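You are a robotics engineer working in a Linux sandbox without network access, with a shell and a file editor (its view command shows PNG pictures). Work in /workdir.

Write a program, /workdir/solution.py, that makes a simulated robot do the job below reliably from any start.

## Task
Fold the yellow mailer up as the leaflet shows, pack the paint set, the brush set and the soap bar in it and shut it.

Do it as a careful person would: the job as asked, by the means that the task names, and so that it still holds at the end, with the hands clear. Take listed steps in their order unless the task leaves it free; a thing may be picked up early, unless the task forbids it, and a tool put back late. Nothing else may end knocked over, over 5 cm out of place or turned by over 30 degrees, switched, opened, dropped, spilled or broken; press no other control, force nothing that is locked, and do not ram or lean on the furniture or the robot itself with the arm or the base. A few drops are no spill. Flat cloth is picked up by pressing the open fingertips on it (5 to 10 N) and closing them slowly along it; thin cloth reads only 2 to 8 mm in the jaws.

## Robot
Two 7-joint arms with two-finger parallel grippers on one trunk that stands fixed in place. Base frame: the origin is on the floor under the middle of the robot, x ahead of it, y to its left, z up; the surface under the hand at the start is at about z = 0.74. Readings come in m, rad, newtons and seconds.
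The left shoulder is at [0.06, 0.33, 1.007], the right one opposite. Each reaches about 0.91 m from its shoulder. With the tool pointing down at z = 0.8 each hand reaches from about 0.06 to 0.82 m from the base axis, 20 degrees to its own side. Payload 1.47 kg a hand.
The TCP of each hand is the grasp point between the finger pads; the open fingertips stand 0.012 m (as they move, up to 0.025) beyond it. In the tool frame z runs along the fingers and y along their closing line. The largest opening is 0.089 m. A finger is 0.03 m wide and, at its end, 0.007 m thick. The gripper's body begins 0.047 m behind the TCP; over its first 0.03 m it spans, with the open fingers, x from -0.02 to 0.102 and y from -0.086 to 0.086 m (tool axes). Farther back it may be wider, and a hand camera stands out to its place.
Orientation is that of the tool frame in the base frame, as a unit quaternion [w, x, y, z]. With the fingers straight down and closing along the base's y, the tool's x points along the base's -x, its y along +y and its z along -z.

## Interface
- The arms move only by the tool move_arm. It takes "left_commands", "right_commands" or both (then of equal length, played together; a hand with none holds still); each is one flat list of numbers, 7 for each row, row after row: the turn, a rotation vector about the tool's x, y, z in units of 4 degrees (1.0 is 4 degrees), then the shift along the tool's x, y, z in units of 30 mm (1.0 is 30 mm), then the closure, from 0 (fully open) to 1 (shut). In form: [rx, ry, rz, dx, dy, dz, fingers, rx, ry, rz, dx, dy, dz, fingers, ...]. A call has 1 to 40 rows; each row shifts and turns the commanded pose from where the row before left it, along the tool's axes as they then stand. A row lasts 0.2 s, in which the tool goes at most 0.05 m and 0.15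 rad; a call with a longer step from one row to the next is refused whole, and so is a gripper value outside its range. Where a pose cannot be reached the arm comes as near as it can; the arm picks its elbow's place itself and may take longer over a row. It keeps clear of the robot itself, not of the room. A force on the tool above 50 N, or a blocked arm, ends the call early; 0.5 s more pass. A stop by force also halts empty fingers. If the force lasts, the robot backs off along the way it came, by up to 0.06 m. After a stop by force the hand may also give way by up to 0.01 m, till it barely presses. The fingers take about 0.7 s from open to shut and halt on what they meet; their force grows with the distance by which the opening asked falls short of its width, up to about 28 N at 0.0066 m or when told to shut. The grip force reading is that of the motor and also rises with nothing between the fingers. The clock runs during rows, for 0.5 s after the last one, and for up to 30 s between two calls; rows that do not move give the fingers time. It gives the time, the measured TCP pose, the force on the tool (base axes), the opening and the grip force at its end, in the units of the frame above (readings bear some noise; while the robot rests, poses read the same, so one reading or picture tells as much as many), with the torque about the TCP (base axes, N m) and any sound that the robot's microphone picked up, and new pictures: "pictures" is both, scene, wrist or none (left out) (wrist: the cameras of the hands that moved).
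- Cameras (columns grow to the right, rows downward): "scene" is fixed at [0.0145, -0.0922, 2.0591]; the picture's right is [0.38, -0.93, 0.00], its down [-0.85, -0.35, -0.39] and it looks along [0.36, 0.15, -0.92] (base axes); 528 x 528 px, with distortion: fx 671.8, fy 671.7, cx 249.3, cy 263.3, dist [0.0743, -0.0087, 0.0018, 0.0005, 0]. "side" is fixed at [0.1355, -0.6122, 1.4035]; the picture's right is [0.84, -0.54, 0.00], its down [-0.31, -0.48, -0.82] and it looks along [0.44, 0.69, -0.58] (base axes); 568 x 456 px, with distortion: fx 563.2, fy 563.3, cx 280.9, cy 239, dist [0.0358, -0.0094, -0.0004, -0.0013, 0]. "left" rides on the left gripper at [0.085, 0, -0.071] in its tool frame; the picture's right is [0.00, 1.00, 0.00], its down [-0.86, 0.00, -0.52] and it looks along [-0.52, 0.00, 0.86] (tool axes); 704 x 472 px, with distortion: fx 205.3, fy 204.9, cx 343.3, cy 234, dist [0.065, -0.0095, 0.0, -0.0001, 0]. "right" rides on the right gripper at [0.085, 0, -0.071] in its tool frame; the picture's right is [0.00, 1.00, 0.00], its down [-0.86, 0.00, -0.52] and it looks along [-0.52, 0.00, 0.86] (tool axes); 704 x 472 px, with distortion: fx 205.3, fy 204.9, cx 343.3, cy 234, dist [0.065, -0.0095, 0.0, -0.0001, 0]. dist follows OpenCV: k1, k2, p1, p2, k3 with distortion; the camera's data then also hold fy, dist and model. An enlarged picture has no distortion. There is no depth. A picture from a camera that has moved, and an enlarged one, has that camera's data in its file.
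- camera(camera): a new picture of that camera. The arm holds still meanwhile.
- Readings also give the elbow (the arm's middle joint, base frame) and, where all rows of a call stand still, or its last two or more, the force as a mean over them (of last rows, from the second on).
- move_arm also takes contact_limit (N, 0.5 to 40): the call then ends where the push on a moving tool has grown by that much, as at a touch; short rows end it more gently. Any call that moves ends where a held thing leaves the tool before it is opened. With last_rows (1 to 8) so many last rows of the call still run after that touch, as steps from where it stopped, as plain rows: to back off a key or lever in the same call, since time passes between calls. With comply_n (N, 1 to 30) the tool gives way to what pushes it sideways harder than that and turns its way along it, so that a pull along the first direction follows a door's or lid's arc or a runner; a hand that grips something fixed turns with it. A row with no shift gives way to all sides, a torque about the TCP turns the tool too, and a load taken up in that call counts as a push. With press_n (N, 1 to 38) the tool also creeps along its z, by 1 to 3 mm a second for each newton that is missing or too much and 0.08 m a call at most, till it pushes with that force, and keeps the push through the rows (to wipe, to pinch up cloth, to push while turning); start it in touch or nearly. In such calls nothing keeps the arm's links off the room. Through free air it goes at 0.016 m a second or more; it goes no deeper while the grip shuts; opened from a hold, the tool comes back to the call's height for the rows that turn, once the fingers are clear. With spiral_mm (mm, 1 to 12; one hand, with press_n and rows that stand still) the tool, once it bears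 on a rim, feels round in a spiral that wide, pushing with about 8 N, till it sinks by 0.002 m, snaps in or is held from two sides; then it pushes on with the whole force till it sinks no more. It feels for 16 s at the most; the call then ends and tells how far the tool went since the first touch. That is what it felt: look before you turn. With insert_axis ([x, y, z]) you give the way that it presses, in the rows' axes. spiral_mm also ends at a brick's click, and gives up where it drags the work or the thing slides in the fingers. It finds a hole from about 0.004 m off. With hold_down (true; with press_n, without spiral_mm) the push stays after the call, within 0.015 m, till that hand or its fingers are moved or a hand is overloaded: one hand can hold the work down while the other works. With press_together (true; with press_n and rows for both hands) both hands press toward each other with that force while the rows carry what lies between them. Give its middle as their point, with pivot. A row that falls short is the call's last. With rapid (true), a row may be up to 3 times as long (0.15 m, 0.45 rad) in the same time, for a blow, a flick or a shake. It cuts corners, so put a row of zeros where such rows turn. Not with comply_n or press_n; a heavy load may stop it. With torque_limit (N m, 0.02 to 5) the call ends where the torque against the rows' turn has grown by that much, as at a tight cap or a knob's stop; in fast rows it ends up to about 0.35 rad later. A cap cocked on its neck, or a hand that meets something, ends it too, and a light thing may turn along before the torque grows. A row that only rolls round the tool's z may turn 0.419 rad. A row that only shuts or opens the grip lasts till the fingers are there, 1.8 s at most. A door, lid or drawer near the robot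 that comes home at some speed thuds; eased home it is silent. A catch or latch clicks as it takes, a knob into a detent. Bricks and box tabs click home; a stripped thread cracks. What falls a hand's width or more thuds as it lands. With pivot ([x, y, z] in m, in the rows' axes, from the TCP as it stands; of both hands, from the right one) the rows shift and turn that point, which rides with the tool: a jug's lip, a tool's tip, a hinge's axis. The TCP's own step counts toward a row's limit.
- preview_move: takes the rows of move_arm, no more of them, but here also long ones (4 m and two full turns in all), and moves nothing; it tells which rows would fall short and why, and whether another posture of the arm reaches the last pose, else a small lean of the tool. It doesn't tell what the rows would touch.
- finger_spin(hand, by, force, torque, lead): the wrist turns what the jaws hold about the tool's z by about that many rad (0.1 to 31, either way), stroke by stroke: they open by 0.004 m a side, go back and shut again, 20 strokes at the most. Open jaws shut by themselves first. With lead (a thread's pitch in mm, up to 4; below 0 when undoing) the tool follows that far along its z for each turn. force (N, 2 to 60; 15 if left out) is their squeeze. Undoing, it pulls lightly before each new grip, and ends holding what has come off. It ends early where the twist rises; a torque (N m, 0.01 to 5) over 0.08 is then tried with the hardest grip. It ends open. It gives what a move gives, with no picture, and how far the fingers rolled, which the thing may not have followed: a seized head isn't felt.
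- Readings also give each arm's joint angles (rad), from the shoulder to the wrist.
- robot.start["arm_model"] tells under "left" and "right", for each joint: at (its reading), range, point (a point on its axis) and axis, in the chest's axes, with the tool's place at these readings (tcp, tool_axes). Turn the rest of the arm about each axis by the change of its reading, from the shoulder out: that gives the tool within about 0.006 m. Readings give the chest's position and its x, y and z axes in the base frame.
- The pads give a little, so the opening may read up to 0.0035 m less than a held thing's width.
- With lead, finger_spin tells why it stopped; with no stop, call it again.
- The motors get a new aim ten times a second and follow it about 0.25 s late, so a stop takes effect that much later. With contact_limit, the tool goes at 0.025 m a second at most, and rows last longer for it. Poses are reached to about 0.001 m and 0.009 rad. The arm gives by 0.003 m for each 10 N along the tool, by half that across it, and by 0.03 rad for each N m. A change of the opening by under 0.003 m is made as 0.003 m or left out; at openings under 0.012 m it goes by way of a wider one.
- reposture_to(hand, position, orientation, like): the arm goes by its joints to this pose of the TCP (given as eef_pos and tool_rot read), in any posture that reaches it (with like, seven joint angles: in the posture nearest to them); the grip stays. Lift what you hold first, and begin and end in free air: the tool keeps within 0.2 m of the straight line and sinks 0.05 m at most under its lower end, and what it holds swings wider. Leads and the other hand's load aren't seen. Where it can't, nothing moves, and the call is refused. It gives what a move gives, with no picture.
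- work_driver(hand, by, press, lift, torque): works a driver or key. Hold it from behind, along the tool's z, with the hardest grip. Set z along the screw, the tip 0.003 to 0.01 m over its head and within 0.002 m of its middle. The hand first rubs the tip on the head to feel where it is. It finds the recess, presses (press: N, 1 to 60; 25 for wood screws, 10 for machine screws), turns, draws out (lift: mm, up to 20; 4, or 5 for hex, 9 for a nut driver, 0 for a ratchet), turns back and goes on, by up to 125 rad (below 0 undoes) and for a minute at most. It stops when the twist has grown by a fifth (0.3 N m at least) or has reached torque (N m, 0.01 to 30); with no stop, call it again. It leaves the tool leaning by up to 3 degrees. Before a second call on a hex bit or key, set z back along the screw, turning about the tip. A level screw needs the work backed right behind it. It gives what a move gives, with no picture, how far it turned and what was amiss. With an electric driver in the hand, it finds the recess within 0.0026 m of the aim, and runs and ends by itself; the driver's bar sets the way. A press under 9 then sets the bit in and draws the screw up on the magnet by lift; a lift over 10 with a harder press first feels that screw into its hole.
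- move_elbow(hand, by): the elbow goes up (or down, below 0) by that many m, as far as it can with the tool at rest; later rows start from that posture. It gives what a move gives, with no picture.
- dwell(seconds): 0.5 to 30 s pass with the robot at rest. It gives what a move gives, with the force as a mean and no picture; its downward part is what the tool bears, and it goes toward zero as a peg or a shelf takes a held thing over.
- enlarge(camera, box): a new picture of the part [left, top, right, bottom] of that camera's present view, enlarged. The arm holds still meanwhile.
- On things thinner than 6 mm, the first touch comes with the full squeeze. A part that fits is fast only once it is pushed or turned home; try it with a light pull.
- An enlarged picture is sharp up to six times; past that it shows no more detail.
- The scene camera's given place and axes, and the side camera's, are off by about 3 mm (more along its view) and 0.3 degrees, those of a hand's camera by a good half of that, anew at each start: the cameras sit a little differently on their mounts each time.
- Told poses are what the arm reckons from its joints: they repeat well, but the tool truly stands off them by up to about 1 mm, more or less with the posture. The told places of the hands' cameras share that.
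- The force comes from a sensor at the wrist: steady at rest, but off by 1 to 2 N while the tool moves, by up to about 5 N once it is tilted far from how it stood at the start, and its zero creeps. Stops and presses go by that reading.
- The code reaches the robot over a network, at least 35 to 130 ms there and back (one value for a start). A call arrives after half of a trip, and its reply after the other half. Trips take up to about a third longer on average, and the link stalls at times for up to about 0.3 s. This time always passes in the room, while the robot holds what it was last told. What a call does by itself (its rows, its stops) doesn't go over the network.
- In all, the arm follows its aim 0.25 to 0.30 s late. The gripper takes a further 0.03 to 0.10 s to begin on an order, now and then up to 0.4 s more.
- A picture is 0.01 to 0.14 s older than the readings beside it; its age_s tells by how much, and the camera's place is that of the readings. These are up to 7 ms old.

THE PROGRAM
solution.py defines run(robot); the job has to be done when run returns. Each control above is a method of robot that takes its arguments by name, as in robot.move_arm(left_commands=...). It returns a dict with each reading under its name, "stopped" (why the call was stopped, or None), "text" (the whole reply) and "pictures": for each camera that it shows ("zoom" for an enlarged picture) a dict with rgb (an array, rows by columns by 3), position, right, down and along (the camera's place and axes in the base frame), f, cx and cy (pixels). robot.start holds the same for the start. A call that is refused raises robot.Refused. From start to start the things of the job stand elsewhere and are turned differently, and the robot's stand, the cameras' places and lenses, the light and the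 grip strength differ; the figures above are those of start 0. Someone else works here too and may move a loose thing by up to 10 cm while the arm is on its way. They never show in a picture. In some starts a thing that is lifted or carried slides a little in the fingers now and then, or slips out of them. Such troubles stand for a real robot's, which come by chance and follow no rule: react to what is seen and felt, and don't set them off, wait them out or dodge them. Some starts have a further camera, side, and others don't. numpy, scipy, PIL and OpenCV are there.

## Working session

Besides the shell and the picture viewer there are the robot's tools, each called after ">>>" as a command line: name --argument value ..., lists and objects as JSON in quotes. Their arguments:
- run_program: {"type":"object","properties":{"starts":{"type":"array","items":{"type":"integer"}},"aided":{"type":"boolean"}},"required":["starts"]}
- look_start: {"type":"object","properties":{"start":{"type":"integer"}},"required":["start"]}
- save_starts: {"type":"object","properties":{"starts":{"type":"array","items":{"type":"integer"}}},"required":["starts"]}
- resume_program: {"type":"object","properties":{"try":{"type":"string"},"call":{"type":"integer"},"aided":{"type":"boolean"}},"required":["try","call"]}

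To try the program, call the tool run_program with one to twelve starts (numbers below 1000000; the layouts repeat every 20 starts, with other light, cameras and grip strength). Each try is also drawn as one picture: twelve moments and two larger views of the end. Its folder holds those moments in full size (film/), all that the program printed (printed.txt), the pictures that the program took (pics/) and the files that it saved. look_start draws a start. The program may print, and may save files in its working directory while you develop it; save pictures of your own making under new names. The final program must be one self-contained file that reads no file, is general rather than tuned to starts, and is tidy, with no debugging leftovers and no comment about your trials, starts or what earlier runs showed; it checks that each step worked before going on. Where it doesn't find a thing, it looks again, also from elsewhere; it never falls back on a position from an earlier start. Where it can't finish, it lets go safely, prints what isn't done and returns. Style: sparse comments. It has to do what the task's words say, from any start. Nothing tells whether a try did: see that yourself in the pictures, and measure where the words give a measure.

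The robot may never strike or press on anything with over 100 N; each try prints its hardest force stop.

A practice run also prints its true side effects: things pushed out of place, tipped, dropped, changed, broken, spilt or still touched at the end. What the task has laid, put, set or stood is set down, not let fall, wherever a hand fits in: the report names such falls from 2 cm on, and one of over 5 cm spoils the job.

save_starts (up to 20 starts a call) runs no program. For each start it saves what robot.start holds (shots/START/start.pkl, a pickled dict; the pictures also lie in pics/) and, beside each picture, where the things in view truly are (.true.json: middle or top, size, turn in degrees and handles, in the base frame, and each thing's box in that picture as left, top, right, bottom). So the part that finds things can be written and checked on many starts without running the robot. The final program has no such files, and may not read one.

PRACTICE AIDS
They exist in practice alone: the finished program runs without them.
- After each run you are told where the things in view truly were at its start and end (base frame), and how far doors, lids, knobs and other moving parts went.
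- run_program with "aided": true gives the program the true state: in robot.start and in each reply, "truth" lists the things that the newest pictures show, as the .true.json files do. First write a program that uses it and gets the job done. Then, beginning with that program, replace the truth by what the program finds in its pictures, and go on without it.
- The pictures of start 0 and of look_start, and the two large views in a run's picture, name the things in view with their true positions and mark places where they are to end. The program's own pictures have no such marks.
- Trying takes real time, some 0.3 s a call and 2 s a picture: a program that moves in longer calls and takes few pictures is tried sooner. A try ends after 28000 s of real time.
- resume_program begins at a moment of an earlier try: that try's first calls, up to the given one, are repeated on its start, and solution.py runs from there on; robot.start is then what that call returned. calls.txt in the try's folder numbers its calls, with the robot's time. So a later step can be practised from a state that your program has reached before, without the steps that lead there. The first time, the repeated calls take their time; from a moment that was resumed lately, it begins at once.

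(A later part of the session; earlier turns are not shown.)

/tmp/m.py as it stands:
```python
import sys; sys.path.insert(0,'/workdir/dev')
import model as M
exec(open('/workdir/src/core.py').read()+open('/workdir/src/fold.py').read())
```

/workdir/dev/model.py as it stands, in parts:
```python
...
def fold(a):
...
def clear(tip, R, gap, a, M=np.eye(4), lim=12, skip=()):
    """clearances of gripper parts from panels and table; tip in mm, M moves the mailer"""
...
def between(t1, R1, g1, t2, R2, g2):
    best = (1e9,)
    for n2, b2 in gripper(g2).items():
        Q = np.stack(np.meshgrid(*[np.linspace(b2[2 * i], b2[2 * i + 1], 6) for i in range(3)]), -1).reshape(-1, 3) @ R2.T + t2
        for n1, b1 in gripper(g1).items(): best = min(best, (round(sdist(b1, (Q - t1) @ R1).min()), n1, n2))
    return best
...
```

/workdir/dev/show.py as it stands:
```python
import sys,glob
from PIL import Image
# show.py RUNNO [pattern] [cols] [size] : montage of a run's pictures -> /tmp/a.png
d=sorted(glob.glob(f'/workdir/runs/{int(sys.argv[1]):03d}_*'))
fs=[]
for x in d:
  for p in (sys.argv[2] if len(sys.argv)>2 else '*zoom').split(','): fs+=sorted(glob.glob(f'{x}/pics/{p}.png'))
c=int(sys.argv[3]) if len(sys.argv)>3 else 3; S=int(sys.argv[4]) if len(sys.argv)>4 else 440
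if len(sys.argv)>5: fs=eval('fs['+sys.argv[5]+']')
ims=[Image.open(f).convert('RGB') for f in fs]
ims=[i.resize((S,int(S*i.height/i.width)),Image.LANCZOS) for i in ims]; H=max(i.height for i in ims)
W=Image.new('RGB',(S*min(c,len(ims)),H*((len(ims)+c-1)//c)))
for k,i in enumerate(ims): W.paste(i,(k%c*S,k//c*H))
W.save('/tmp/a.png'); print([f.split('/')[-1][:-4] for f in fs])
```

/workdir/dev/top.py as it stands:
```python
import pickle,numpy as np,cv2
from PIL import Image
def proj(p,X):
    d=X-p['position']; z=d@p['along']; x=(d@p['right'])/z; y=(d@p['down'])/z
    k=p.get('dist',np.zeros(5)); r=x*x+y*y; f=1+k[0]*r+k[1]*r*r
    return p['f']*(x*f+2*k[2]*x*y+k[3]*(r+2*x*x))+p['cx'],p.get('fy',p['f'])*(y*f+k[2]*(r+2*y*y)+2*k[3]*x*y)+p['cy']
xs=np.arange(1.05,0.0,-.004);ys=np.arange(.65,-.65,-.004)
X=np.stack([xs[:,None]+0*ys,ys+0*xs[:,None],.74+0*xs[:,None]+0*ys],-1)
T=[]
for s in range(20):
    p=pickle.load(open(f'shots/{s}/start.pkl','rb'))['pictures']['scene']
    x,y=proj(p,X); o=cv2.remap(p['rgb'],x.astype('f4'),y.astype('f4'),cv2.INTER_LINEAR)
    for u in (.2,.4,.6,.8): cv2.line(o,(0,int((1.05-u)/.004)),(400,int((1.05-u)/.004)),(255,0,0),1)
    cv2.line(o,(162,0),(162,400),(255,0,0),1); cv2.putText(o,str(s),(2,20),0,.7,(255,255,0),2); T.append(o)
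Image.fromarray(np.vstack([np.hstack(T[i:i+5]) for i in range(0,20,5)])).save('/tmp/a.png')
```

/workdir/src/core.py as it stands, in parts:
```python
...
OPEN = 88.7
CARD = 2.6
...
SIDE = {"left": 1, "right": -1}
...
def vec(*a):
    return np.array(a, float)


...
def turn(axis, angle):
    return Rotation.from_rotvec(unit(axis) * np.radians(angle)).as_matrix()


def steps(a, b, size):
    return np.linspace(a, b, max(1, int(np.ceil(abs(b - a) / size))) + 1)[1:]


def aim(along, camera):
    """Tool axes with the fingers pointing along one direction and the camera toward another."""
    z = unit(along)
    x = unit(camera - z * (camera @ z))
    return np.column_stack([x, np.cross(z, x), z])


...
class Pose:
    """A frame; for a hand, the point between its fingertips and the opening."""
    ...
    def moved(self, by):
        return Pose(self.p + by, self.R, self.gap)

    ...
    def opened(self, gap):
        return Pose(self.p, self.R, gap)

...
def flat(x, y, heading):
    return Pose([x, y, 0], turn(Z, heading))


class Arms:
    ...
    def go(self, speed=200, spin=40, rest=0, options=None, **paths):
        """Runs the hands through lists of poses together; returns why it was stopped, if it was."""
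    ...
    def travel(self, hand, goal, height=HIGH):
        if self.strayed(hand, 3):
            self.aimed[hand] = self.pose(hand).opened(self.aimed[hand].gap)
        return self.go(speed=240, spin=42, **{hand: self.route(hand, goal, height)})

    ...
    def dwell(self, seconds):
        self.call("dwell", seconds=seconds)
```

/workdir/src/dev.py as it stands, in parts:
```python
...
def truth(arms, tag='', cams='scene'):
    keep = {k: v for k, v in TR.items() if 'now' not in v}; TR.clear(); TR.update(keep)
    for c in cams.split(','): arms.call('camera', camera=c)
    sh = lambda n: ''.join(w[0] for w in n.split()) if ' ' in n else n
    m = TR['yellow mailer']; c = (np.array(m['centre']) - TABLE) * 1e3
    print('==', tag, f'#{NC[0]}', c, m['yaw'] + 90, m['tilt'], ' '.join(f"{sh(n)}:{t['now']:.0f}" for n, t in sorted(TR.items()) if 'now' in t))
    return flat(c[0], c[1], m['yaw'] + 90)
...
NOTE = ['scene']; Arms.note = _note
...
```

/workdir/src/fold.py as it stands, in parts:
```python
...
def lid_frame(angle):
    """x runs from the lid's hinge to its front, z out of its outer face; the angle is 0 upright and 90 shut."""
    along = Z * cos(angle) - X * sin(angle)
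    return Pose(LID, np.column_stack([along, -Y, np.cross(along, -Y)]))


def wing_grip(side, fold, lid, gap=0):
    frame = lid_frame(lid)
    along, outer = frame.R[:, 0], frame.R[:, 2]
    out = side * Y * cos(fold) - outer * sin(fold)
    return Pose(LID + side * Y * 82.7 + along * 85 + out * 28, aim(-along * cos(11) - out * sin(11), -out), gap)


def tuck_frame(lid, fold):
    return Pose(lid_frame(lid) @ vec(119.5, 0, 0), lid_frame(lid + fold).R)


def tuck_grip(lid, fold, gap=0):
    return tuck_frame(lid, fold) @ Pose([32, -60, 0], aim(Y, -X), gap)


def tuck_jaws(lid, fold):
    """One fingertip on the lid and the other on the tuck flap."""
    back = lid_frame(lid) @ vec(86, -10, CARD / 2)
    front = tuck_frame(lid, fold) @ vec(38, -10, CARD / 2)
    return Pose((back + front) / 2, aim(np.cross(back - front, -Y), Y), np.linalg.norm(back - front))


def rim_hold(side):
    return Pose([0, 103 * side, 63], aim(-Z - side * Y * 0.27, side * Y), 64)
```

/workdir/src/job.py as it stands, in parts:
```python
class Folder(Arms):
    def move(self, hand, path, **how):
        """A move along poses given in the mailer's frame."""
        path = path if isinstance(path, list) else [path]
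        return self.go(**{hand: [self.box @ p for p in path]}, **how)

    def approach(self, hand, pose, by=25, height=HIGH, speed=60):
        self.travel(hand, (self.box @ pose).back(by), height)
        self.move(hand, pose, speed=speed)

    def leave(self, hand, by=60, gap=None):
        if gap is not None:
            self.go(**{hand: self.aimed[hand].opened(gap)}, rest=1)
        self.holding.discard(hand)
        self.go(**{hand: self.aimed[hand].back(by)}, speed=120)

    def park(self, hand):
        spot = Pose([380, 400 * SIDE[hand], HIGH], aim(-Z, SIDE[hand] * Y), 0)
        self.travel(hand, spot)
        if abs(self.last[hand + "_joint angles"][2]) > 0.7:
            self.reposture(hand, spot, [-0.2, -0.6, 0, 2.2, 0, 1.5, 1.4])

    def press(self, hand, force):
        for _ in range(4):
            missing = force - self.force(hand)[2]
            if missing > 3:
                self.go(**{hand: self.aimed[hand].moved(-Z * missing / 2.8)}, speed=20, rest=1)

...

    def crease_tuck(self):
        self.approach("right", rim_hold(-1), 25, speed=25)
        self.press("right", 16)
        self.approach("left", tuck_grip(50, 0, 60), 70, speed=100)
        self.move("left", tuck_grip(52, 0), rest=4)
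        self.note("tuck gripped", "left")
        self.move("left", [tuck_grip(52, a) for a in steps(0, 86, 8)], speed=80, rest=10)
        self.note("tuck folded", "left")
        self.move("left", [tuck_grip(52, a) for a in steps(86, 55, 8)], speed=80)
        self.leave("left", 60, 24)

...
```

```bash
cd /workdir && python3 - <<'E'
import re
s=open('src/fold.py').read()
a=s.index('def tuck_jaws'); 
s=s[:a]+'''def tuck_jaws(lid, fold):
    """One fingertip on the lid and the other on the tuck flap."""
    back = lid_frame(lid) @ vec(86, 30, CARD / 2)
    front = tuck_frame(lid, fold) @ vec(38, 30, CARD / 2)
    return Pose((back + front) / 2, aim(np.cross(back - front, -Y), Y), np.linalg.norm(back - front))


def lid_push(lid):
    across = turn(Y, np.interp(lid, [68, 85], [-30, -8])) @ X
    return Pose(lid_frame(lid) @ vec(86, 30, CARD / 2) - across * 33, aim(np.cross(across, -Y), Y), 66)


def rim_hold(side):
    return Pose([0, 96 * side, 63], aim(-Z - side * Y * 0.5, side * Y), OPEN)
'''
open('src/fold.py','w').write(s)
s=open('src/job.py').read()
a=s.index('    def crease_tuck')
s=s[:a]+'''    def crease_tuck(self, lid):
        self.approach("left", tuck_grip(lid, 0, 70), 70, speed=100)
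        self.move("left", tuck_grip(lid, 0), rest=4)
        self.note("tuck gripped", "left")
        self.move("left", [tuck_grip(lid + (55 - lid) * a / 88, a) for a in steps(0, 88, 8)], speed=80)
        self.note("tuck folded", "left")

    def tuck_in(self):
        self.approach("right", tuck_jaws(55, 60), 50)
        self.dwell(10)
        self.note("astride", "right", "left")
        self.move("left", [tuck_grip(55, a) for a in steps(88, 62, 8)], speed=80)
        self.leave("left", 60, 20)
        self.note("handed over", "right")
        self.approach("left", rim_hold(1), 25, 120, 25)
        self.press("left", 16)
        self.note("held", "right", "left")
        self.move("right", [tuck_jaws(55, a) for a in steps(60, 109, 8)], speed=40, rest=1)
        self.note("tuck 109", "right", "left")
        self.move("right", [tuck_jaws(a, 109) for a in steps(55, 68, 3)], speed=30, rest=1)
        self.note("lid 68", "right", "left")
        self.move("right", [lid_push(a) for a in np.linspace(68, 93, 6)], speed=30, rest=1)
        self.note("shut", "right", "left")
        self.dwell(20)
        self.leave("right", 40)
        self.leave("left", 40)
'''
open('src/job.py','w').write(s)
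E
cat > /tmp/t.py <<'E'
exec(open('/tmp/m.py').read())
built=dict(front=90,back=90,**{n+s:90 for n in('fear','bear','outer','top','inner') for s in 'LR'})
def st(lid,t,w=88): return dict(built,lid=lid,tuck=t,wingL=w,wingR=w)
def cl(p,a,**k): return M.clear(p.p,p.R,p.gap,a,**k)
def bt(p,q): return M.between(p.p,p.R,p.gap,q.p,q.R,q.gap)
for l,t in((32,0),(44,44),(55,88)): print('grip',l,t,cl(tuck_grip(l,t,2.6),st(l,t),lim=8))
for l,t in((55,60),(55,88),(55,109),(68,109)): p=tuck_jaws(l,t); print('jaws',l,t,p.p.round(),round(p.gap),cl(p,st(l,t),lim=6),bt(p,tuck_grip(55,88,2.6)),bt(p,tuck_grip(55,62,20)),bt(p,rim_hold(1)))
for l in(68,75,82,90): p=lid_push(l); print('push',l,p.p.round(),cl(p,st(l,min(109,180-l)),lim=6),bt(p,rim_hold(1)))
print(cl(rim_hold(1),st(55,60),lim=12),'|',cl(rim_hold(1).back(25),st(55,60),lim=12))
E
python3 /tmp/t.py
```

```text
grip 32 0 pad1/tuck:-0 pad-1/tuck:0 rib1/tuck:7 rib-1/tuck:7
grip 44 44 pad1/tuck:-0 pad-1/tuck:0 rib1/tuck:7 rib-1/tuck:7
grip 55 88 rib-1/wingL:-0 pad1/tuck:-0 pad-1/tuck:-0 pad-1/wingL:3 rib1/tuck:7 rib-1/tuck:7
jaws 55 60 [-40. -30. 116.] 63 pad-1/tuck:0 pad1/lid:0 (72, 'cam', 'link1') (52, 'cam', 'link1') (19, 'cam', 'box')
jaws 55 88 [-34. -30. 109.] 53 pad1/lid:0 pad-1/tuck:0 (58, 'cam', 'link1') (39, 'cam', 'link1') (22, 'cam', 'box')
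jaws 55 109 [-28. -30. 106.] 44 pad1/lid:0 pad-1/tuck:0 (49, 'cam', 'link1') (34, 'cam', 'link1') (30, 'cam', 'box')
jaws 68 109 [-35. -30.  84.] 44 pad1/lid:0 pad-1/tuck:0 pad-1/front:3 (35, 'cam', 'link1') (19, 'cam', 'rib1') (37, 'cam', 'knuck-1')
push 68 [-46. -30.  81.] pad1/lid:0 (38, 'cam', 'knuck-1')
push 75 [-52. -30.  76.] pad1/lid:0 (37, 'cam', 'body')
push 82 [-56. -30.  71.] pad1/lid:0 (33, 'cam', 'body')
push 90 [-57. -30.  61.] pad1/lid:0 (28, 'cam', 'body')
pad1/wingL:-2 pad-1/wingL:-2 pad1/lid:-1 pad-1/outerL:-1 pad1/outerL:-1 pad-1/topL:-1 pad1/topL:-1 pad-1/innerL:2 pad1/innerL:2 pad-1/fearL:3 pad1/bearL:3 rib-1/outerL:7 rib1/outerL:7 rib-1/topL:7 rib1/topL:7 rib-1/wingL:8 rib-1/front:9 rib1/back:9 rib1/lid:9 rib1/wingL:9 pad-1/front:9 pad1/back:9 rib-1/innerL:10 rib1/innerL:10 rib-1/fearL:10 rib1/bearL:10 | pad-1/wingL:8
```

```bash
cd /workdir && sed -i 's/vec(86, 30, CARD/vec(86, 48, CARD/; s/vec(38, 30, CARD/vec(38, 48, CARD/; s/Pose(\[0, 96 \* side, 63\], aim(-Z - side \* Y \* 0.5, side \* Y), OPEN)/Pose([0, 104 * side, 62], aim(-Z - side * Y * 0.33, side * Y), OPEN)/' src/fold.py && python3 /tmp/t.py | cut -c1-220
cat <<'E' | ./mk
def trial(A):
    for h in SIDE: A.aimed[h].gap = 0
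    A.box = flat(431, 16.5, 3.7)
    NOTE[0] = 'scene'
    A.go(**{h: A.box @ wing_grip(s, 94, 57) for h, s in SIDE.items()}, speed=40)
    A.dwell(20); A.note('held 57', 'left', 'right')
    A.go(**{h: A.aimed[h].opened(16) for h in SIDE}, rest=1)
    A.note('opened', 'left', 'right')
    A.go(**{h: A.aimed[h].back(50) for h in SIDE}, speed=80)
    A.park('left'); A.park('right')
    A.box = truth(A, 'wings done', 'side,scene')
    A.crease_tuck(33)
    A.tuck_in()
    print(A.last['left_joint angles'], A.last['right_joint angles'])
    A.park('left'); A.park('right')
    truth(A, 'tucked', 'side,scene')
    A.dwell(30)
    truth(A, 'later', 'side,scene')
E
```

```text
grip 32 0 pad1/tuck:-0 pad-1/tuck:0 rib1/tuck:7 rib-1/tuck:7
grip 44 44 pad1/tuck:-0 pad-1/tuck:0 rib1/tuck:7 rib-1/tuck:7
grip 55 88 rib-1/wingL:-0 pad1/tuck:-0 pad-1/tuck:-0 pad-1/wingL:3 rib1/tuck:7 rib-1/tuck:7
jaws 55 60 [-40. -48. 116.] 63 pad-1/tuck:0 pad1/lid:0 (78, 'cam', 'pad1') (63, 'cam', 'link1') (27, 'cam', 'box')
jaws 55 88 [-34. -48. 109.] 53 pad1/lid:0 pad-1/tuck:0 (68, 'cam', 'link1') (49, 'cam', 'rib1') (28, 'cam', 'box')
jaws 55 109 [-28. -48. 106.] 44 pad1/lid:0 pad-1/tuck:0 (61, 'cam', 'link1') (40, 'cam', 'rib1') (35, 'cam', 'box')
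jaws 68 109 [-35. -48.  84.] 44 pad1/lid:0 pad-1/tuck:0 pad-1/front:3 (43, 'cam', 'rib1') (21, 'cam', 'rib1') (51, 'cam', 'knuck-1')
push 68 [-46. -48.  81.] pad1/lid:0 (52, 'cam', 'knuck-1')
push 75 [-52. -48.  76.] pad1/lid:0 (47, 'cam', 'box')
push 82 [-56. -48.  71.] pad1/lid:0 (39, 'cam', 'box')
push 90 [-57. -48.  61.] pad1/lid:0 (36, 'cam', 'box')
pad-1/outerL:-0 pad1/outerL:-0 pad-1/topL:-0 pad1/topL:-0 pad-1/innerL:3 pad1/innerL:3 pad-1/fearL:4 pad1/bearL:4 pad1/wingL:5 pad-1/wingL:5 pad1/lid:6 rib-1/outerL:8 rib1/outerL:8 rib-1/topL:8 rib1/topL:8 pad-1/front:9 
```

>>> resume_program --try "033_start0" --call 244 --aided true

```text
start 0: the program ran to its end; ended at 731 s after 43 calls; force stops 0; side effects: none; picture: runs/034_start0/film.png
truly, at the start (base frame, m): yellow mailer middle [0.45, 0.025, 0.741], turned -92.0 degrees; paint set middle [0.398, 0.343, 0.749], turned -175.0 degrees; yellow mailer inside top [0.454, 0.025, 0.743], turned -92.0 degrees; brush set middle [0.649, -0.24, 0.748], turned -14.0 degrees; soap bar middle [0.6, 0.2, 0.749], turned 167.0 degrees; yellow mailer left wall top middle [0.454, 0.185, 0.741], turned to 0.0 degrees (shut 90.0, open 0.0); yellow mailer left inner wall middle [0.455, 0.219, 0.741], turned to 0.0 degrees (shut 90.0, open 0.0); yellow mailer left outer wall middle [0.453, 0.15, 0.741], turned to 0.0 degrees (shut 90.0, open 0.0); yellow mailer left front ear middle [0.361, 0.145, 0.741], turned to -0.0 degrees (shut 90.0, open 0.0); yellow mailer right front ear middle [0.354, -0.09, 0.741], turned to -0.0 degrees (shut 90.0, open 0.0); yellow mailer right outer wall middle [0.446, -0.1, 0.741], turned to 0.0 degrees (shut 90.0, open 0.0); yellow mailer right wall top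 middle [0.445, -0.135, 0.741], turned to 0.0 degrees (shut 90.0, open 0.0); yellow mailer right inner wall middle [0.444, -0.169, 0.741], turned to 0.0 degrees (shut 90.0, open 0.0); yellow mailer left back ear middle [0.545, 0.14, 0.741], turned to 0.0 degrees (shut 90.0, open 0.0); yellow mailer front wall middle [0.357, 0.028, 0.741], turned to 0.0 degrees (shut 90.0, open 0.0); yellow mailer right back ear middle [0.538, -0.095, 0.741], turned to 0.0 degrees (shut 90.0, open 0.0)
truly, at the end (base frame, m): yellow mailer middle [0.539, 0.037, 0.803], turned -82.0 degrees; paint set middle [0.442, 0.052, 0.762], turned 1.0 degrees; yellow mailer inside top [0.537, 0.036, 0.807], turned -82.0 degrees; brush set middle [0.47, 0.029, 0.752], turned 92.0 degrees; yellow mailer left lid wing middle [0.423, 0.106, 0.813], turned to 83.5 degrees (shut 90.0, open 0.0); yellow mailer left wall top middle [0.464, 0.117, 0.803], turned to 91.1 degrees (shut 90.0, open 0.0); yellow mailer left outer wall middle [0.494, 0.125, 0.803], turned to 89.5 degrees (shut 90.0, open 0.0); yellow mailer right lid wing middle [0.447, -0.062, 0.813], turned to 83.6 degrees (shut 90.0, open 0.0); yellow mailer right wall top middle [0.489, -0.062, 0.803], turned to 90.5 degrees (shut 90.0, open 0.0); yellow mailer back wall middle [0.507, 0.032, 0.864], turned to 91.2 degrees (shut 90.0, open 0.0); yellow mailer lid middle [0.425, 0.02, 0.833], turned to 28.5 degrees (shut 90.0, open 0.0); yellow mailer right outer wall middle [0.52, -0.06, 0.803], turned to 89.5 degrees (shut 90.0, open 0.0)
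truly, parts that move: yellow mailer left wall top turns from 90 (shut) to 0 (open) degrees: 0 at the start, 0 to 91.2 on the way, 91.1 at the end; yellow mailer left inner wall turns from 90 (shut) to 0 (open) degrees: 0 at the start, 0 to 88.2 on the way, 88.2 at the end; yellow mailer left outer wall turns from 90 (shut) to 0 (open) degrees: 0 at the start, 0 to 89.6 on the way, 89.5 at the end; yellow mailer left front ear turns from 90 (shut) to 0 (open) degrees: -0 at the start, -0 to -0 on the way, -0 at the end; yellow mailer right front ear turns from 90 (shut) to 0 (open) degrees: -0 at the start, -0 to -0 on the way, -0 at the end; yellow mailer right outer wall turns from 90 (shut) to 0 (open) degrees: 0 at the start, 0 to 89.6 on the way, 89.5 at the end; yellow mailer right wall top turns from 90 (shut) to 0 (open) degrees: 0 at the start, 0 to 90.5 on the way, 90.5 at the end; yellow mailer right inner wall turns from 90 (shut) to 0 (open) degrees: 0 at the start, 0 to 88.9 on the way, 88.9 at the end
2.] 4.0 0 fw:89 liw:88 llw:94 low:90 lwt:91 lid:56 riw:89 rlw:94 row:90 rwt:90 tf:0
   opened l [-25.4  81.5  86.8] g16.0 F[ 0.2  0.1 -0.4] r [-25.4 -82.4  85.1] g16.0 F[-0.8 -0.1 -2.1]
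== opened #5 [432.  17.   1.] 4.0 0 bw:91 fw:89 liw:88 llw:86 low:90 lwt:91 lid:33 rlw:86 row:90 rwt:90 tf:0
== wings done #10 [432.  17.   1.] 4.0 0 liw:88 llw:86 low:90 lwt:91 lid:32 riw:89 rlw:86 row:90 rwt:90 tf:0
   tuck gripped l [-22.5  60.3 191.3] g3.1 F[-1.   1.2  0.8]
== tuck gripped #14 [432.  17.   1.] 4.0 0 bw:91 fw:89 liw:88 llw:86 low:90 lwt:91 lid:32 riw:89 rlw:86 rwt:90 tf:0
   tuck folded l [-55.6  60.9 106.6] g3.1 F[-0.9  1.9  0.4]
== tuck folded #16 [548.  27.  58.] 4.0 66 bw:91 fw:89 liw:88 llw:82 low:90 lwt:91 lid:27 rlw:82 row:90 rwt:90 tf:49
   astride r [-37.3 -49.6 118.1] g66.3 F[ 0.9 -0.2  4.5] l [-56.6  60.8 106.1] g3.1 F[-3.   2.3  0.3]
== astride #20 [549.  20.  65.] 1.0 70 bw:90 fw:90 liw:88 llw:82 low:90 lwt:91 lid:27 rlw:82 row:90 rwt:90 tf:45
   handed over r [-39.7 -50.3 114.8] g63.9 F[-0.5 -0.3  0.4]
== handed over #24 [529.  29.  63.] 2.0 90 bw:90 fw:90 liw:88 llw:80 low:90 lwt:91 lid:25 rlw:80 row:90 rwt:90 tf:21
 #25 t658 l [429.  124.5  95.5] e[ 4.3 -3.2 11.8] a2.0 F[-1.5 -3.  18.7] T[-1.  -3.8 -0.7] g83.0 
 #26 t659 l [437.1 118.2  84.9] e[11.5 -1.3 25.7] a3.2 F[-4.5  6.7 45.8] T[-1.2 -6.6 -2.7] g80.9 
   held r [-40.5 -49.9 115.2] g63.9 F[-0.8 -0.1  0.3] l [ 12.1 100.6  84.9] g80.9 F[-4.5  6.7 45.8]
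== held #27 [525.  34.  73.] 8.0 101 bw:91 fw:90 liw:88 llw:84 low:89 lwt:91 lid:30 rlw:84 row:90 rwt:90 tf:4
   tuck 109 r [-27.8 -49.9 103.2] g43.9 F[-0.7  0.6 -0.6] l [ 12.7 100.6  84.6] g80.9 F[-3.7  6.5 45.2]
== tuck 109 #29 [526.  35.  73.] 8.0 101 bw:91 fw:90 liw:88 llw:85 low:90 lwt:91 lid:30 rlw:85 row:90 rwt:90 tf:2
   lid 68 r [-35.8 -49.8  83. ] g43.9 F[-0.7  0.4 -1.2] l [ 12.8 100.6  84.6] g80.9 F[-3.4  6.3 44.8]
== lid 68 #31 [526.  35.  73.] 8.0 101 bw:91 fw:90 liw:88 llw:85 low:90 lwt:91 lid:30 rlw:85 row:90 rwt:90 tf:1
   shut r [-56.8 -49.2  57. ] g67.7 F[-1.4  0.2  3.6] l [ 14.6 100.7  83.2] g80.9 F[ 0.9  6.  39.8]
== shut #33 [527.  35.  73.] 8.0 100 bw:91 fw:90 liw:88 llw:86 low:90 lwt:91 lid:34 rlw:86 row:90 rwt:90 tf:-9
[0.871, -0.106, -0.473, 2.55, 0.44, 0.56, 1.677] [1.414, -0.028, -0.63, 2.454, -0.178, 0.62, -0.714]
== tucked #40 [539.  37.  63.] 8.0 90 bw:91 liw:88 llw:84 low:90 lwt:91 lid:28 rlw:84 row:90 rwt:90
== later #43 [539.  37.  63.] 8.0 90 bw:91 liw:88 llw:84 low:90 lwt:91 lid:28 rlw:84 row:90 rwt:90
```

```bash
cd /workdir; python3 - <<'E'
s=open('src/fold.py').read()
a=s.index('def tuck_jaws'); b=s.index('def rim_hold')
s=s[:a]+'''def tuck_jaws(lid, fold):
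    """One fingertip on the lid and the other on the tuck flap."""
    back = lid_frame(lid) @ vec(86, -48, CARD / 2)
    front = tuck_frame(lid, fold) @ vec(38, -48, CARD / 2)
    return Pose((back + front) / 2, aim(np.cross(back - front, -Y), -Y), np.linalg.norm(back - front))


def tuck_reach(lid):
    """The same jaws on their way down, the front fingertip over the tuck flap."""
    tip = lambda a: tuck_frame(a, 55) @ vec(38, 0, 0)
    return tuck_jaws(55, 55).moved(tip(lid) - tip(55))


def lid_push(lid):
    across = turn(Y, np.interp(lid, [68, 85], [-30, -8])) @ X
    return Pose(lid_frame(lid) @ vec(86, -48, CARD / 2) - across * 33, aim(np.cross(across, -Y), -Y), 66)


'''+s[b:]
open('src/fold.py','w').write(s)
s=open('src/job.py').read()
a=s.index('    def crease_tuck')
s=s[:a]+'''    def crease_tuck(self, lid):
        self.approach("right", rim_hold(-1), 25, speed=25)
        self.press("right", 16)
        self.approach("left", tuck_grip(lid, 0, 70), 70, speed=100)
        self.move("left", tuck_grip(lid, 0), rest=4)
        self.note("tuck gripped", "left", "right")
        self.move("left", [tuck_grip(lid + (45 - lid) * a / 87, a) for a in steps(0, 87, 8)], speed=80)
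        self.dwell(12)
        self.note("tuck folded", "left", "right")
        self.move("left", [tuck_grip(lid + (45 - lid) * (a - 52) / 35, a) for a in steps(87, 52, 8)], speed=80)
        self.leave("left", 60, 30)

    def tuck_in(self):
        self.travel("left", self.box @ tuck_reach(15))
        self.move("left", [tuck_reach(a) for a in steps(15, 55, 8)], speed=60)
        self.note("astride", "left", "right")
        self.move("left", [tuck_jaws(55, a) for a in steps(55, 109, 8)], speed=40, rest=1)
        self.note("tuck 109", "left", "right")
        self.move("left", [tuck_jaws(a, 109) for a in steps(55, 68, 3)], speed=30, rest=1)
        self.note("lid 68", "left", "right")
        self.move("left", [lid_push(a) for a in np.linspace(68, 93, 6)], speed=30, rest=1)
        self.note("shut", "left", "right")
        self.dwell(20)
        self.leave("left", 40)
        self.leave("right", 40)
'''
open('src/job.py','w').write(s)
E
cat <<'E' | ./mk
def trial(A):
    NOTE[0] = 'scene'
    A.box = truth(A, 'wings done', 'scene')
    A.crease_tuck(33)
    truth(A, 'creased', 'scene')
    A.tuck_in()
    print(A.last['left_joint angles'], A.last['right_joint angles'])
    A.park('left'); A.park('right')
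    truth(A, 'tucked', 'side,scene')
    A.dwell(30)
    truth(A, 'later', 'side,scene')
E
sed -n 250,256p runs/034_start0/calls.txt
```

```text
250 609.6 s move_arm
251 614.0 s move_arm
252 618.5 s move_arm
253 618.5 s camera
254 618.6 s camera
255 622.2 s move_arm
256 623.8 s move_arm
```

>>> resume_program --try "034_start0" --call 254 --aided true

```text
start 0: the program ran to its end; ended at 732 s after 35 calls; force stops 0; side effects: none; picture: runs/035_start0/film.png
truly, at the start (base frame, m): yellow mailer middle [0.45, 0.025, 0.741], turned -92.0 degrees; paint set middle [0.398, 0.343, 0.749], turned -175.0 degrees; yellow mailer inside top [0.454, 0.025, 0.743], turned -92.0 degrees; brush set middle [0.649, -0.24, 0.748], turned -14.0 degrees; soap bar middle [0.6, 0.2, 0.749], turned 167.0 degrees; yellow mailer left wall top middle [0.454, 0.185, 0.741], turned to 0.0 degrees (shut 90.0, open 0.0); yellow mailer left inner wall middle [0.455, 0.219, 0.741], turned to 0.0 degrees (shut 90.0, open 0.0); yellow mailer left outer wall middle [0.453, 0.15, 0.741], turned to 0.0 degrees (shut 90.0, open 0.0); yellow mailer left front ear middle [0.361, 0.145, 0.741], turned to -0.0 degrees (shut 90.0, open 0.0); yellow mailer right front ear middle [0.354, -0.09, 0.741], turned to -0.0 degrees (shut 90.0, open 0.0); yellow mailer right outer wall middle [0.446, -0.1, 0.741], turned to 0.0 degrees (shut 90.0, open 0.0); yellow mailer right wall top middle [0.445, -0.135, 0.741], turned to 0.0 degrees (shut 90.0, open 0.0); yellow mailer right inner wall middle [0.444, -0.169, 0.741], turned to 0.0 degrees (shut 90.0, open 0.0); yellow mailer left back ear middle [0.545, 0.14, 0.741], turned to 0.0 degrees (shut 90.0, open 0.0); yellow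 mailer front wall middle [0.357, 0.028, 0.741], turned to 0.0 degrees (shut 90.0, open 0.0); yellow mailer right back ear middle [0.538, -0.095, 0.741], turned to 0.0 degrees (shut 90.0, open 0.0)
truly, at the end (base frame, m): yellow mailer middle [0.433, 0.017, 0.741], turned -86.0 degrees; yellow mailer left wall top middle [0.427, 0.107, 0.804], turned to 91.1 degrees (shut 90.0, open 0.0); yellow mailer left outer wall middle [0.427, 0.111, 0.773], turned to 89.6 degrees (shut 90.0, open 0.0); yellow mailer left lid wing middle [0.428, 0.1, 0.779], turned to 89.0 degrees (shut 90.0, open 0.0); yellow mailer left inner wall middle [0.427, 0.104, 0.773], turned to 88.2 degrees (shut 90.0, open 0.0); yellow mailer right wall top middle [0.438, -0.073, 0.804], turned to 90.5 degrees (shut 90.0, open 0.0); yellow mailer right outer wall middle [0.438, -0.076, 0.773], turned to 89.6 degrees (shut 90.0, open 0.0); yellow mailer right lid wing middle [0.438, -0.065, 0.779], turned to 89.0 degrees (shut 90.0, open 0.0); yellow mailer right inner wall middle [0.438, -0.069, 0.773], turned to 88.9 degrees (shut 90.0, open 0.0); yellow mailer lid middle [0.433, 0.017, 0.803], turned to 90.7 degrees (shut 90.0, open 0.0)
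truly, parts that move: yellow mailer left wall top turns from 90 (shut) to 0 (open) degrees: 0 at the start, 0 to 91.1 on the way, 91.1 at the end; yellow mailer left inner wall turns from 90 (shut) to 0 (open) degrees: 0 at the start, 0 to 88.2 on the way, 88.2 at the end; yellow mailer left outer wall turns from 90 (shut) to 0 (open) degrees: 0 at the start, 0 to 89.6 on the way, 89.6 at the end; yellow mailer left front ear turns from 90 (shut) to 0 (open) degrees: -0 at the start, -0 to -0 on the way, -0 at the end; yellow mailer right front ear turns from 90 (shut) to 0 (open) degrees: -0 at the start, -0 to -0 on the way, -0 at the end; yellow mailer right outer wall turns from 90 (shut) to 0 (open) degrees: 0 at the start, 0 to 90 on the way, 89.6 at the end; yellow mailer right wall top turns from 90 (shut) to 0 (open) degrees: 0 at the start, 0 to 90.5 on the way, 90.5 at the end; yellow mailer right inner wall turns from 90 (shut) to 0 (open) degrees: 0 at the start, 0 to 88.9 on the way, 88.9 at the end
== wings done #1 [432.  17.   1.] 4.0 0 liw:88 llw:86 low:90 lwt:91 lid:32 riw:89 rlw:86 row:90 rwt:90 tf:0
   tuck gripped l [-21.   58.9 192.8] g3.1 F[-1.2  2.2  0.4] r [   1.5 -102.9   62. ] g89.1 F[-3.8 -3.  13.6]
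== tuck gripped #9 [432.  17.   1.] 4.0 0 bw:91 fw:90 liw:88 llw:85 lwt:91 lid:31 riw:89 rlw:86 row:90 rwt:90 tf:1
   tuck folded l [-46.8  59.2 128.4] g3.1 F[-2.7  3.6  1.7] r [   1.9 -102.7   62.3] g89.1 F[-3.2 -2.1 13.5]
== tuck folded #12 [432.  17.   1.] 4.0 0 bw:90 fw:90 liw:88 llw:88 low:90 lwt:91 lid:44 riw:89 rlw:88 row:90 rwt:90 tf:87
== creased #16 [432.  17.   1.] 4.0 0 bw:90 fw:90 liw:88 llw:85 low:90 lwt:91 lid:32 riw:89 rlw:85 row:90 rwt:90 tf:51
   astride l [-40.6  47.6 119.9] g65.3 F[-0.1 -0.9  2.4] r [   2.  -102.8   62.3] g89.1 F[-2.6 -1.8 13.1]
== astride #19 [432.  17.   1.] 4.0 0 bw:91 fw:90 liw:88 llw:88 low:90 lwt:91 lid:53 riw:89 rlw:88 row:90 rwt:90 tf:56
   tuck 109 l [-29.8  47.  107.7] g44.9 F[-3.2  0.8  1.8] r [   2.1 -102.7   62.3] g89.1 F[-2.4 -1.8 13. ]
== tuck 109 #21 [432.  17.   1.] 4.0 0 bw:90 fw:90 liw:88 llw:88 low:90 lwt:91 lid:56 riw:89 rlw:88 row:90 rwt:90 tf:104
   lid 68 l [-36.3  47.6  86. ] g44.5 F[-2.4 -0.8  2.1] r [   2.1 -102.6   62.3] g89.1 F[-2.4 -1.6 12.8]
== lid 68 #23 [432.  17.   1.] 4.0 0 bw:90 fw:90 liw:88 llw:88 low:90 lwt:91 lid:68 riw:89 rlw:89 row:90 rwt:90 tf:105
   shut l [-57.1  47.2  59. ] g66.6 F[-0.5 -1.9  2.6] r [   2.1 -102.5   62.3] g89.1 F[-2.2 -1.  12.8]
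== shut #25 [432.  17.   1.] 4.0 0 bw:91 fw:89 liw:88 llw:89 low:90 lwt:91 lid:90 riw:89 rlw:89 row:90 rwt:90 tf:89
[1.463, -0.12, -0.703, 2.519, -0.305, 0.637, -0.499] [0.813, 0.054, -0.368, 2.407, 0.548, 0.635, 1.51]
== tucked #32 [433.  17.   1.] 4.0 0 liw:88 llw:89 low:90 lwt:91 lid:91 riw:89 rlw:89 row:90 rwt:90
== later #35 [433.  17.   1.] 4.0 0 liw:88 llw:89 low:90 lwt:91 lid:91 riw:89 rlw:89 row:90 rwt:90
```

```bash
cd /workdir; python3 dev/show.py 35 '*side,*scene' 2 700 '[0,-1]'.replace 2>/dev/null; ls runs/035_start0/pics | tail; python3 - <<'E'
from PIL import Image
import glob
a=Image.open(sorted(glob.glob('/workdir/runs/035_start0/pics/*side.png'))[-1]); b=Image.open(sorted(glob.glob('/workdir/runs/035_start0/pics/*scene.png'))[-1])
W=Image.new('RGB',(568+528,528)); W.paste(a,(0,0)); W.paste(b,(568,0)); W.save('/tmp/a.png')
E
```

```text
324_scene.json
324_scene.png
330_side.json
330_side.png
331_scene.json
331_scene.png
333_side.json
333_side.png
334_scene.json
334_scene.png
```

View /tmp/a.png

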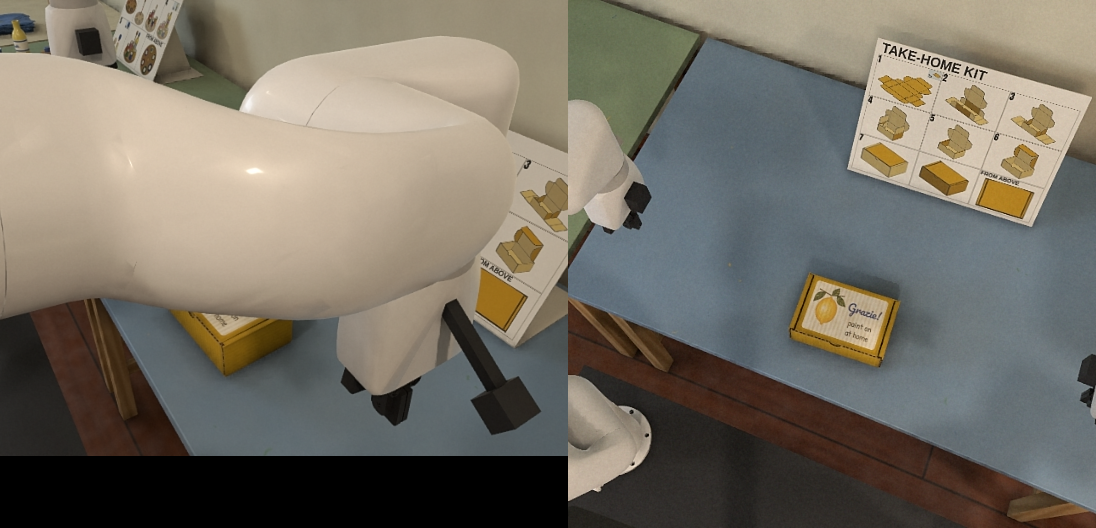

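```bash
cd /workdir && for r in 024 030 031; do echo "## $r"; awk '/^def trial/,0' runs/${r}_start0/solution.py; done; cat runs/031_start0/printed.txt | cut -c1-200 | head -40; python3 - <<'E'
import json,numpy as np
for s in range(20):
    T={}
    for c in ('scene','left','right','side'):
        try:
            for t in json.load(open(f'/workdir/shots/{s}/pics/000_{c}.true.json'))['things']: T[t['name']]=t
        except FileNotFoundError: pass
    o=[]
    for n in ('yellow mailer','paint set','soap bar','brush set'):
        t=T.get(n); o.append('%4d %4d %4d'%(t['centre'][0]*1e3,t['centre'][1]*1e3,t['yaw']+(90 if n[0]=='y' else 0))+' '+str([int(x*1e3) for x in t['size']][:2]) if t else '?')
    print(s,' | '.join(o),T['yellow mailer']['foot_top_z'],[n for n in T if not n.startswith('yellow') and n not in('paint set','soap bar','brush set')])
E
```

```text
## 024
def trial(A):
    box = flat(422, 20, 0)
    take_front(A, box, 'right')
    ears(A, box, 'left', {1: 165, -1: 152})
    A.travel('left', Pose([400, 280, 170], aim(-Z, Y), 0), 130)
    box = truth(A, 'left ears', 'side,scene')
    leave(A, 'right')
    A.travel('right', Pose([400, -250, 170], aim(-Z, -Y), 0), 130)
    take_front(A, box, 'left')
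    ears(A, box, 'right', {1: 165, -1: 152})
    A.travel('right', Pose([400, -300, 170], aim(-Z, -Y), 0), 130)
    box = truth(A, 'right ears', 'side,scene')
    keep(A, 'ears')
    grip = box.inverse() @ A.aimed['left']
    for k in (-1, 1):
        rolls = [box @ about(vec(0, 93 * k, 0), -k * X, a) @ grip for a in np.linspace(0, 64, 9)]
        A.go(left=rolls[1:], speed=120, rest=3)
        truth(A, f'rolled{k}', 'side,scene')
        A.go(left=rolls[::-1][1:], speed=120)
    truth(A, 'back', 'side,scene')
    leave(A, 'left')
    A.travel('left', Pose([400, 280, 170], aim(-Z, Y), 0), 130)
    truth(A, 'free', 'side,scene')
## 030
def trial(A):
    box = flat(424, 17, 0); VERB[0] = True; k = -1
    A.go(right=A.aimed['right'].back(70), speed=80); truth(A, 'out', 'right')
    A.go(left=A.aimed['left'].back(60)); park(A, 'left'); truth(A, 'holder off', 'scene,right')
    T = lambda z: box @ Pose([-4, 89 * k, z], aim(-Z, -X), 0)
    A.go(right=T(80), rest=2)
    for z in (66, 62, 58, 54):
        A.go(right=T(z), speed=10, rest=1); print([(k, v) for k, v in A.last.items() if 'sound' in k or 'heard' in k], snd(A)); truth(A, f'z{z}', 'right')
    A.go(right=T(120)); print(A.last['text'])
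    A.travel('right', Pose([330, -60, 190], aim(-Z + X * .3, -X), 60), 100)
    truth(A, 'free', 'side,right,scene')
## 031
def trial(A):
    A.box = truth(A, 'start')
    shove(A, 'left', 'paint set', 52, (580, 420)); A.park('left')
    A.take_front('right', 88); A.crease_side('right'); A.leave('right', 60, 30)
    A.box = truth(A, 'paddled')
    A.roll_side('left', True)
    A.park('left'); A.park('right')
    A.box = truth(A, 'built', 'side,scene')
    for name, w, hand, u, v, tilt in (('paint set', 52, 'left', 22, 22, 18), ('soap bar', 56, 'left', 21, -49, 18), ('brush set', 30, 'right', -26, 0, -9)):
        k = SIDE[hand]
        if name == 'soap bar': TR[name] = dict(TR[name], yaw=TR[name]['yaw'] + 90)
        pick(A, hand, name, w)
        R = turn(-Y, tilt) @ aim(-Z, k * Y)
        d = Pose(vec(u + 8 * -sin(tilt), v, CARD + 8 * cos(tilt) + w / 2 * sin(abs(tilt))), R, w - 3)
        VERB[0] = True
        A.travel(hand, A.box @ d.moved(Z * 70 - X * max(u, 0) * .5), 110)
        A.move(hand, d.moved(Z * 15), speed=60)
        print(A.move(hand, d.moved(-Z * 2), speed=25, options=dict(contact_limit=4)))
        A.go(**{hand: A.aimed[hand].opened(w + 6)}, rest=2)
        A.leave(hand, 80); VERB[0] = False
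        A.park(hand)
        A.box = truth(A, name, 'scene'); t = TR[name]; print(A.box.inverse() @ ((np.array(t['centre']) - TABLE) * 1e3), t['yaw'], t['tilt'])
== start #1 [424.  17.   1.] 0.0 0 fw:88 liw:1 llw:1 lwt:1 lid:-0 rfe:90 riw:89 rlw:1 row:90 rwt:91 tf:0
grip paint set 52.0 18.7
weight [ 0.   0.  -0.8]
== paddled #18 [423.  19.   1.] 0.0 0 bw:88 fw:89 lbe:79 lfe:82 lid:-1 rfe:90 riw:89 rlw:1 row:90 rwt:91 tf:0
   pinched l [-6.8 87.  13.4] g10.9 F[-2.4 -4.2  6.7]
== pinched #28 [430.  16.   1.] 4.0 0 bw:86 fw:88 lbe:90 lfe:90 liw:108 low:90 lwt:72 rfe:90 riw:89 row:90 rwt:90
 #34 t423 l [419.4 106.2  65.2] e[ 0.4 -1.6 13.8] a0.6 F[-13.5   1.4  34.5] T[ 0.3  0.5 -0.1] g0.0 
   seated l [-3.6 87.2 65.2] g0.0 F[-13.5   1.4  34.5]
== seated #35 [430.  15.   1.] 4.0 0 fw:89 lbe:90 lfe:90 liw:88 llw:1 low:90 lwt:91 rfe:90 riw:89 row:90 rwt:90
== built #40 [430.  16.   1.] 4.0 0 lbe:90 lfe:90 liw:88 llw:1 low:90 lwt:91 rfe:90 riw:89 rlw:0 row:90 rwt:90
grip paint set 52.0 16.5
weight [-0.2  0.2 -0.8]
 #45 t442 l [436.5  38.   88.3] e[-0.1 -0.6 -0.3] a0.7 F[-0.1 -0.1 -0.8] T[ 0.2 -0.4  0.1] g52.0 
 #46 t444 l [445.7  39.1  42.5] e[-1.8 -0.1  8.9] a0.7 F[ 0.  -0.2 -0.8] T[ 0.2 -0.2 -0.1] g52.0 
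 #47 t445 l [445.7  39.8  39.1] e[-1.8  0.7 22.5] a0.8 F[-0.1 -0.2 -0.9] T[ 0.1 -0.3  0.1] g52.0 
None
 #48 t446 l [446.4  39.9  39.6] e[-1.3  0.7 23.3] a0.9 F[-0.2 -0.4 -0.3] T[ 0.5 -0.6  0.2] g58.5 
 #49 t448 l [422.4  39.  115.2] e[-0.6  1.6 22.9] a0.9 F[-0.1 -0.1 -0.3] T[ 0.2 -0.5  0. ] g58.5 
 #50 t450 l [402.8 381.6 222.1] e[ 3.3  1.8 22.1] a1.3 F[-0.2 -0.2 -0.3] T[ 0.3 -0.4 -0.2] g0.0 
== paint set #51 [ 392. -143.    1.] 0.0 0 bw:90 fw:89 llw:2 lwt:91 lid:0 rfe:90 riw:89 rlw:0 row:90 rwt:90 tf:0
[ 56. 183.   9.] -87.0 0
 #52 t454 l [590.1 178.1  69.2] e[ 0.4  0.2 21.2] a1.2 F[-0.4 -0.1 -0.1] T[ 0.1 -0.6 -0.1] g79.9 
 #53 t455 l [588.8 178.1  29.2] e[-0.9  0.2 21.2] a1.2 F[-0.2 -0.2 -0.2] T[ 0.3 -0.2 -0.1] g79.9 
 #54 t458 l [589.2 177.7  28.7] e[-0.4 -0.2 20.8] a1.0 F[-0.3 -0.1 -0.2] T[ 0.2 -0.5 -0.2] g52.7 
grip soap bar 52.699999999999996 0.1
 #55 t459 l [589.4 177.3  68.1] e[-0.2 -0.6 20.2] a1.0 F[-0.3 -0.2 -0.1] T[ 0.2 -0.5 -0.1] g52.7 
weight [-0.1  0.   0.1]
 #56 t462 l [ 433.4 -123.3  135.4] e[35.  69.2 47. ] a7.7 F[-0.4 -0.2  2.1] T[ 0.   0.1 -0.1] g52.7 
    clock: 461.7|left hand out of reach, approached as far as the arm can: row 10 (row 10: joint 1, 7 at its end (1 is at the shoulder); short by 0.031 m and 0.052 rad)|left joints allow a turn about 
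 #57 t463 l [ 434.1 -124.1  134.6] e[ 25.6  68.7 101.1] a8.6 F[-1.4  3.3 18.3] T[-1.8  7.2 -1.7] g53.7 
    clock: 462.7|left hand out of reach, approached as far as the arm can: row 2 (row 2: joint 1, 7 at its end (1 is at the shoulder); short by 0.012 m and 0.0 rad)|left joints allow a turn about the 
 #58 t464 l [ 433.4 -124.6  134.4] e[ 24.9  68.3 118.1] a8.8 F[0.  0.5 2.3] T[-0.5  1.1 -0.2] g52.7 stopped in row 3 (left hand): the force on the tool changed by as much as was asked; the commanded p
    clock: 463.8|left joints allow a turn about the tool's z of: [6.109, 0.0]|chest position: [-0.0, -0.0, 1.0068]|chest axes: [[1.0, 0.0, 0.0], [0.0, 1.0, 0.0], [0.0, 0.0, 1.0]]|stopped in row 3 (lef
stopped in row 3 (left hand): the force on the tool changed by as much as was asked; the commanded pose now lies on the row's line, as far along as the tool got
 #59 t465 l [ 434.2 -124.   135.3] e[0.9 0.7 0.9] a0.2 F[ 0.  -0.2  2.6] T[ 0.3  0.8 -0.1] g61.9 
 #60 t466 l [ 417.1 -121.2  211.9] e[ 1.  -0.  -0.5] a0.2 F[-0.1 -0.2 -0.3] T[ 0.2 -0.4  0. ] g61.9 
== soap bar #62 [ 343. -256.    1.] 10.0 0 bw:90 fw:89 llw:2 lwt:91 lid:1 rfe:90 riw:89 rlw:0 row:90 rwt:90 tf:-0
[318.6 384.5   9. ] 148.0 0
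grip brush set 29.9 18.7
weight [0.2 0.  0. ]
0  450   25   -2 [186, 123] |  398  343 -175 [92, 52] |  600  200  167 [56, 40] |  649 -240  -14 [128, 30] [0.74, 0.743] []
1  512  -16  -27 [186, 123] |  595  305   62 [92, 52] |  406  406   18 [56, 40] |  532 -291 -118 [128, 30] [0.74, 0.743] []
2  526  121    7 [186, 123] |  699  333   50 [92, 52] |  726  465  -40 [56, 40] |  651 -304  147 [128, 30] [0.74, 0.743] []
3  495   18  -10 [186, 123] |  428  251  168 [92, 52] |  570  439  -48 [56, 40] |  632 -390  110 [128, 30] [0.74, 0.743] []
4  560   35    7 [186, 123] |  449  276 -112 [92, 52] |  559  423   40 [56, 40] |  511 -328  131 [128, 30] [0.74, 0.743] []
5  525  -76    2 [186, 123] |  626  279  -51 [92, 52] |  684  174   -9 [56, 40] |  714 -300  -80 [128, 30] [0.74, 0.743] ['napkin tray']
6  494 -164   93 [186, 123] |  519  212   34 [92, 52] |  384  183 -144 [56, 40] |  481 -538 -145 [128, 30] [0.74, 0.743] []
7  434   61   -2 [186, 123] |  402  424  -21 [92, 52] |  509  372 -100 [56, 40] |  354 -272  -60 [128, 30] [0.74, 0.743] []
8  551   31  -14 [186, 123] |  732  356  -86 [92, 52] |  529  318   82 [56, 40] |  573 -369  -91 [128, 30] [0.74, 0.743] []
9  590    9  -39 [186, 123] |  590  293   24 [92, 52] |  772  337  107 [56, 40] |  580 -431    9 [128, 30] [0.74, 0.743] []
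10  556   33  -15 [186, 123] |  788  374   14 [92, 52] |  745  169   -3 [56, 40] |  579 -353  174 [128, 30] [0.74, 0.743] []
11  454  -43    3 [186, 123] |  491  246   61 [92, 52] |  585  145 -108 [56, 40] |  369 -490   85 [128, 30] [0.74, 0.743] []
12  544   91  -32 [186, 123] |  507  473   18 [92, 52] |  627  465  -31 [56, 40] |  470 -236  122 [128, 30] [0.74, 0.743] []
13  402   -9   25 [186, 123] |  495  432   66 [92, 52] |  515  271 -168 [56, 40] |  376 -388 -108 [128, 30] [0.74, 0.743] []
14  505  -97  -12 [186, 123] |  479  232  -24 [92, 52] |  650  273  123 [56, 40] |  543 -395 -138 [128, 30] [0.74, 0.743] []
15  558   70    5 [186, 123] |  697  336   89 [92, 52] |  584  476   77 [56, 40] |  516 -281 -173 [128, 30] [0.74, 0.743] []
16  392   94   -9 [186, 123] |  550  302   77 [92, 52] |  521  431 -153 [56, 40] |  417 -283  -87 [128, 30] [0.74, 0.743] []
17  474   13   30 [186, 123] |  462  258   58 [92, 52] |  602  367  167 [56, 40] |  459 -476  -21 [128, 30] [0.74, 0.743] []
18  354   93   -3 [186, 123] |  390  465  149 [92, 52] |  651  383  110 [56, 40] |  336 -245  -72 [128, 30] [0.74, 0.743] []
19  563   87   12 [186, 123] |  600  406  152 [92, 52] |  825  364 -159 [56, 40] |  631 -227  127 [128, 30] [0.74, 0.743] []
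```

```bash
cd /workdir && python3 dev/top.py
```

```text
(no output)
```

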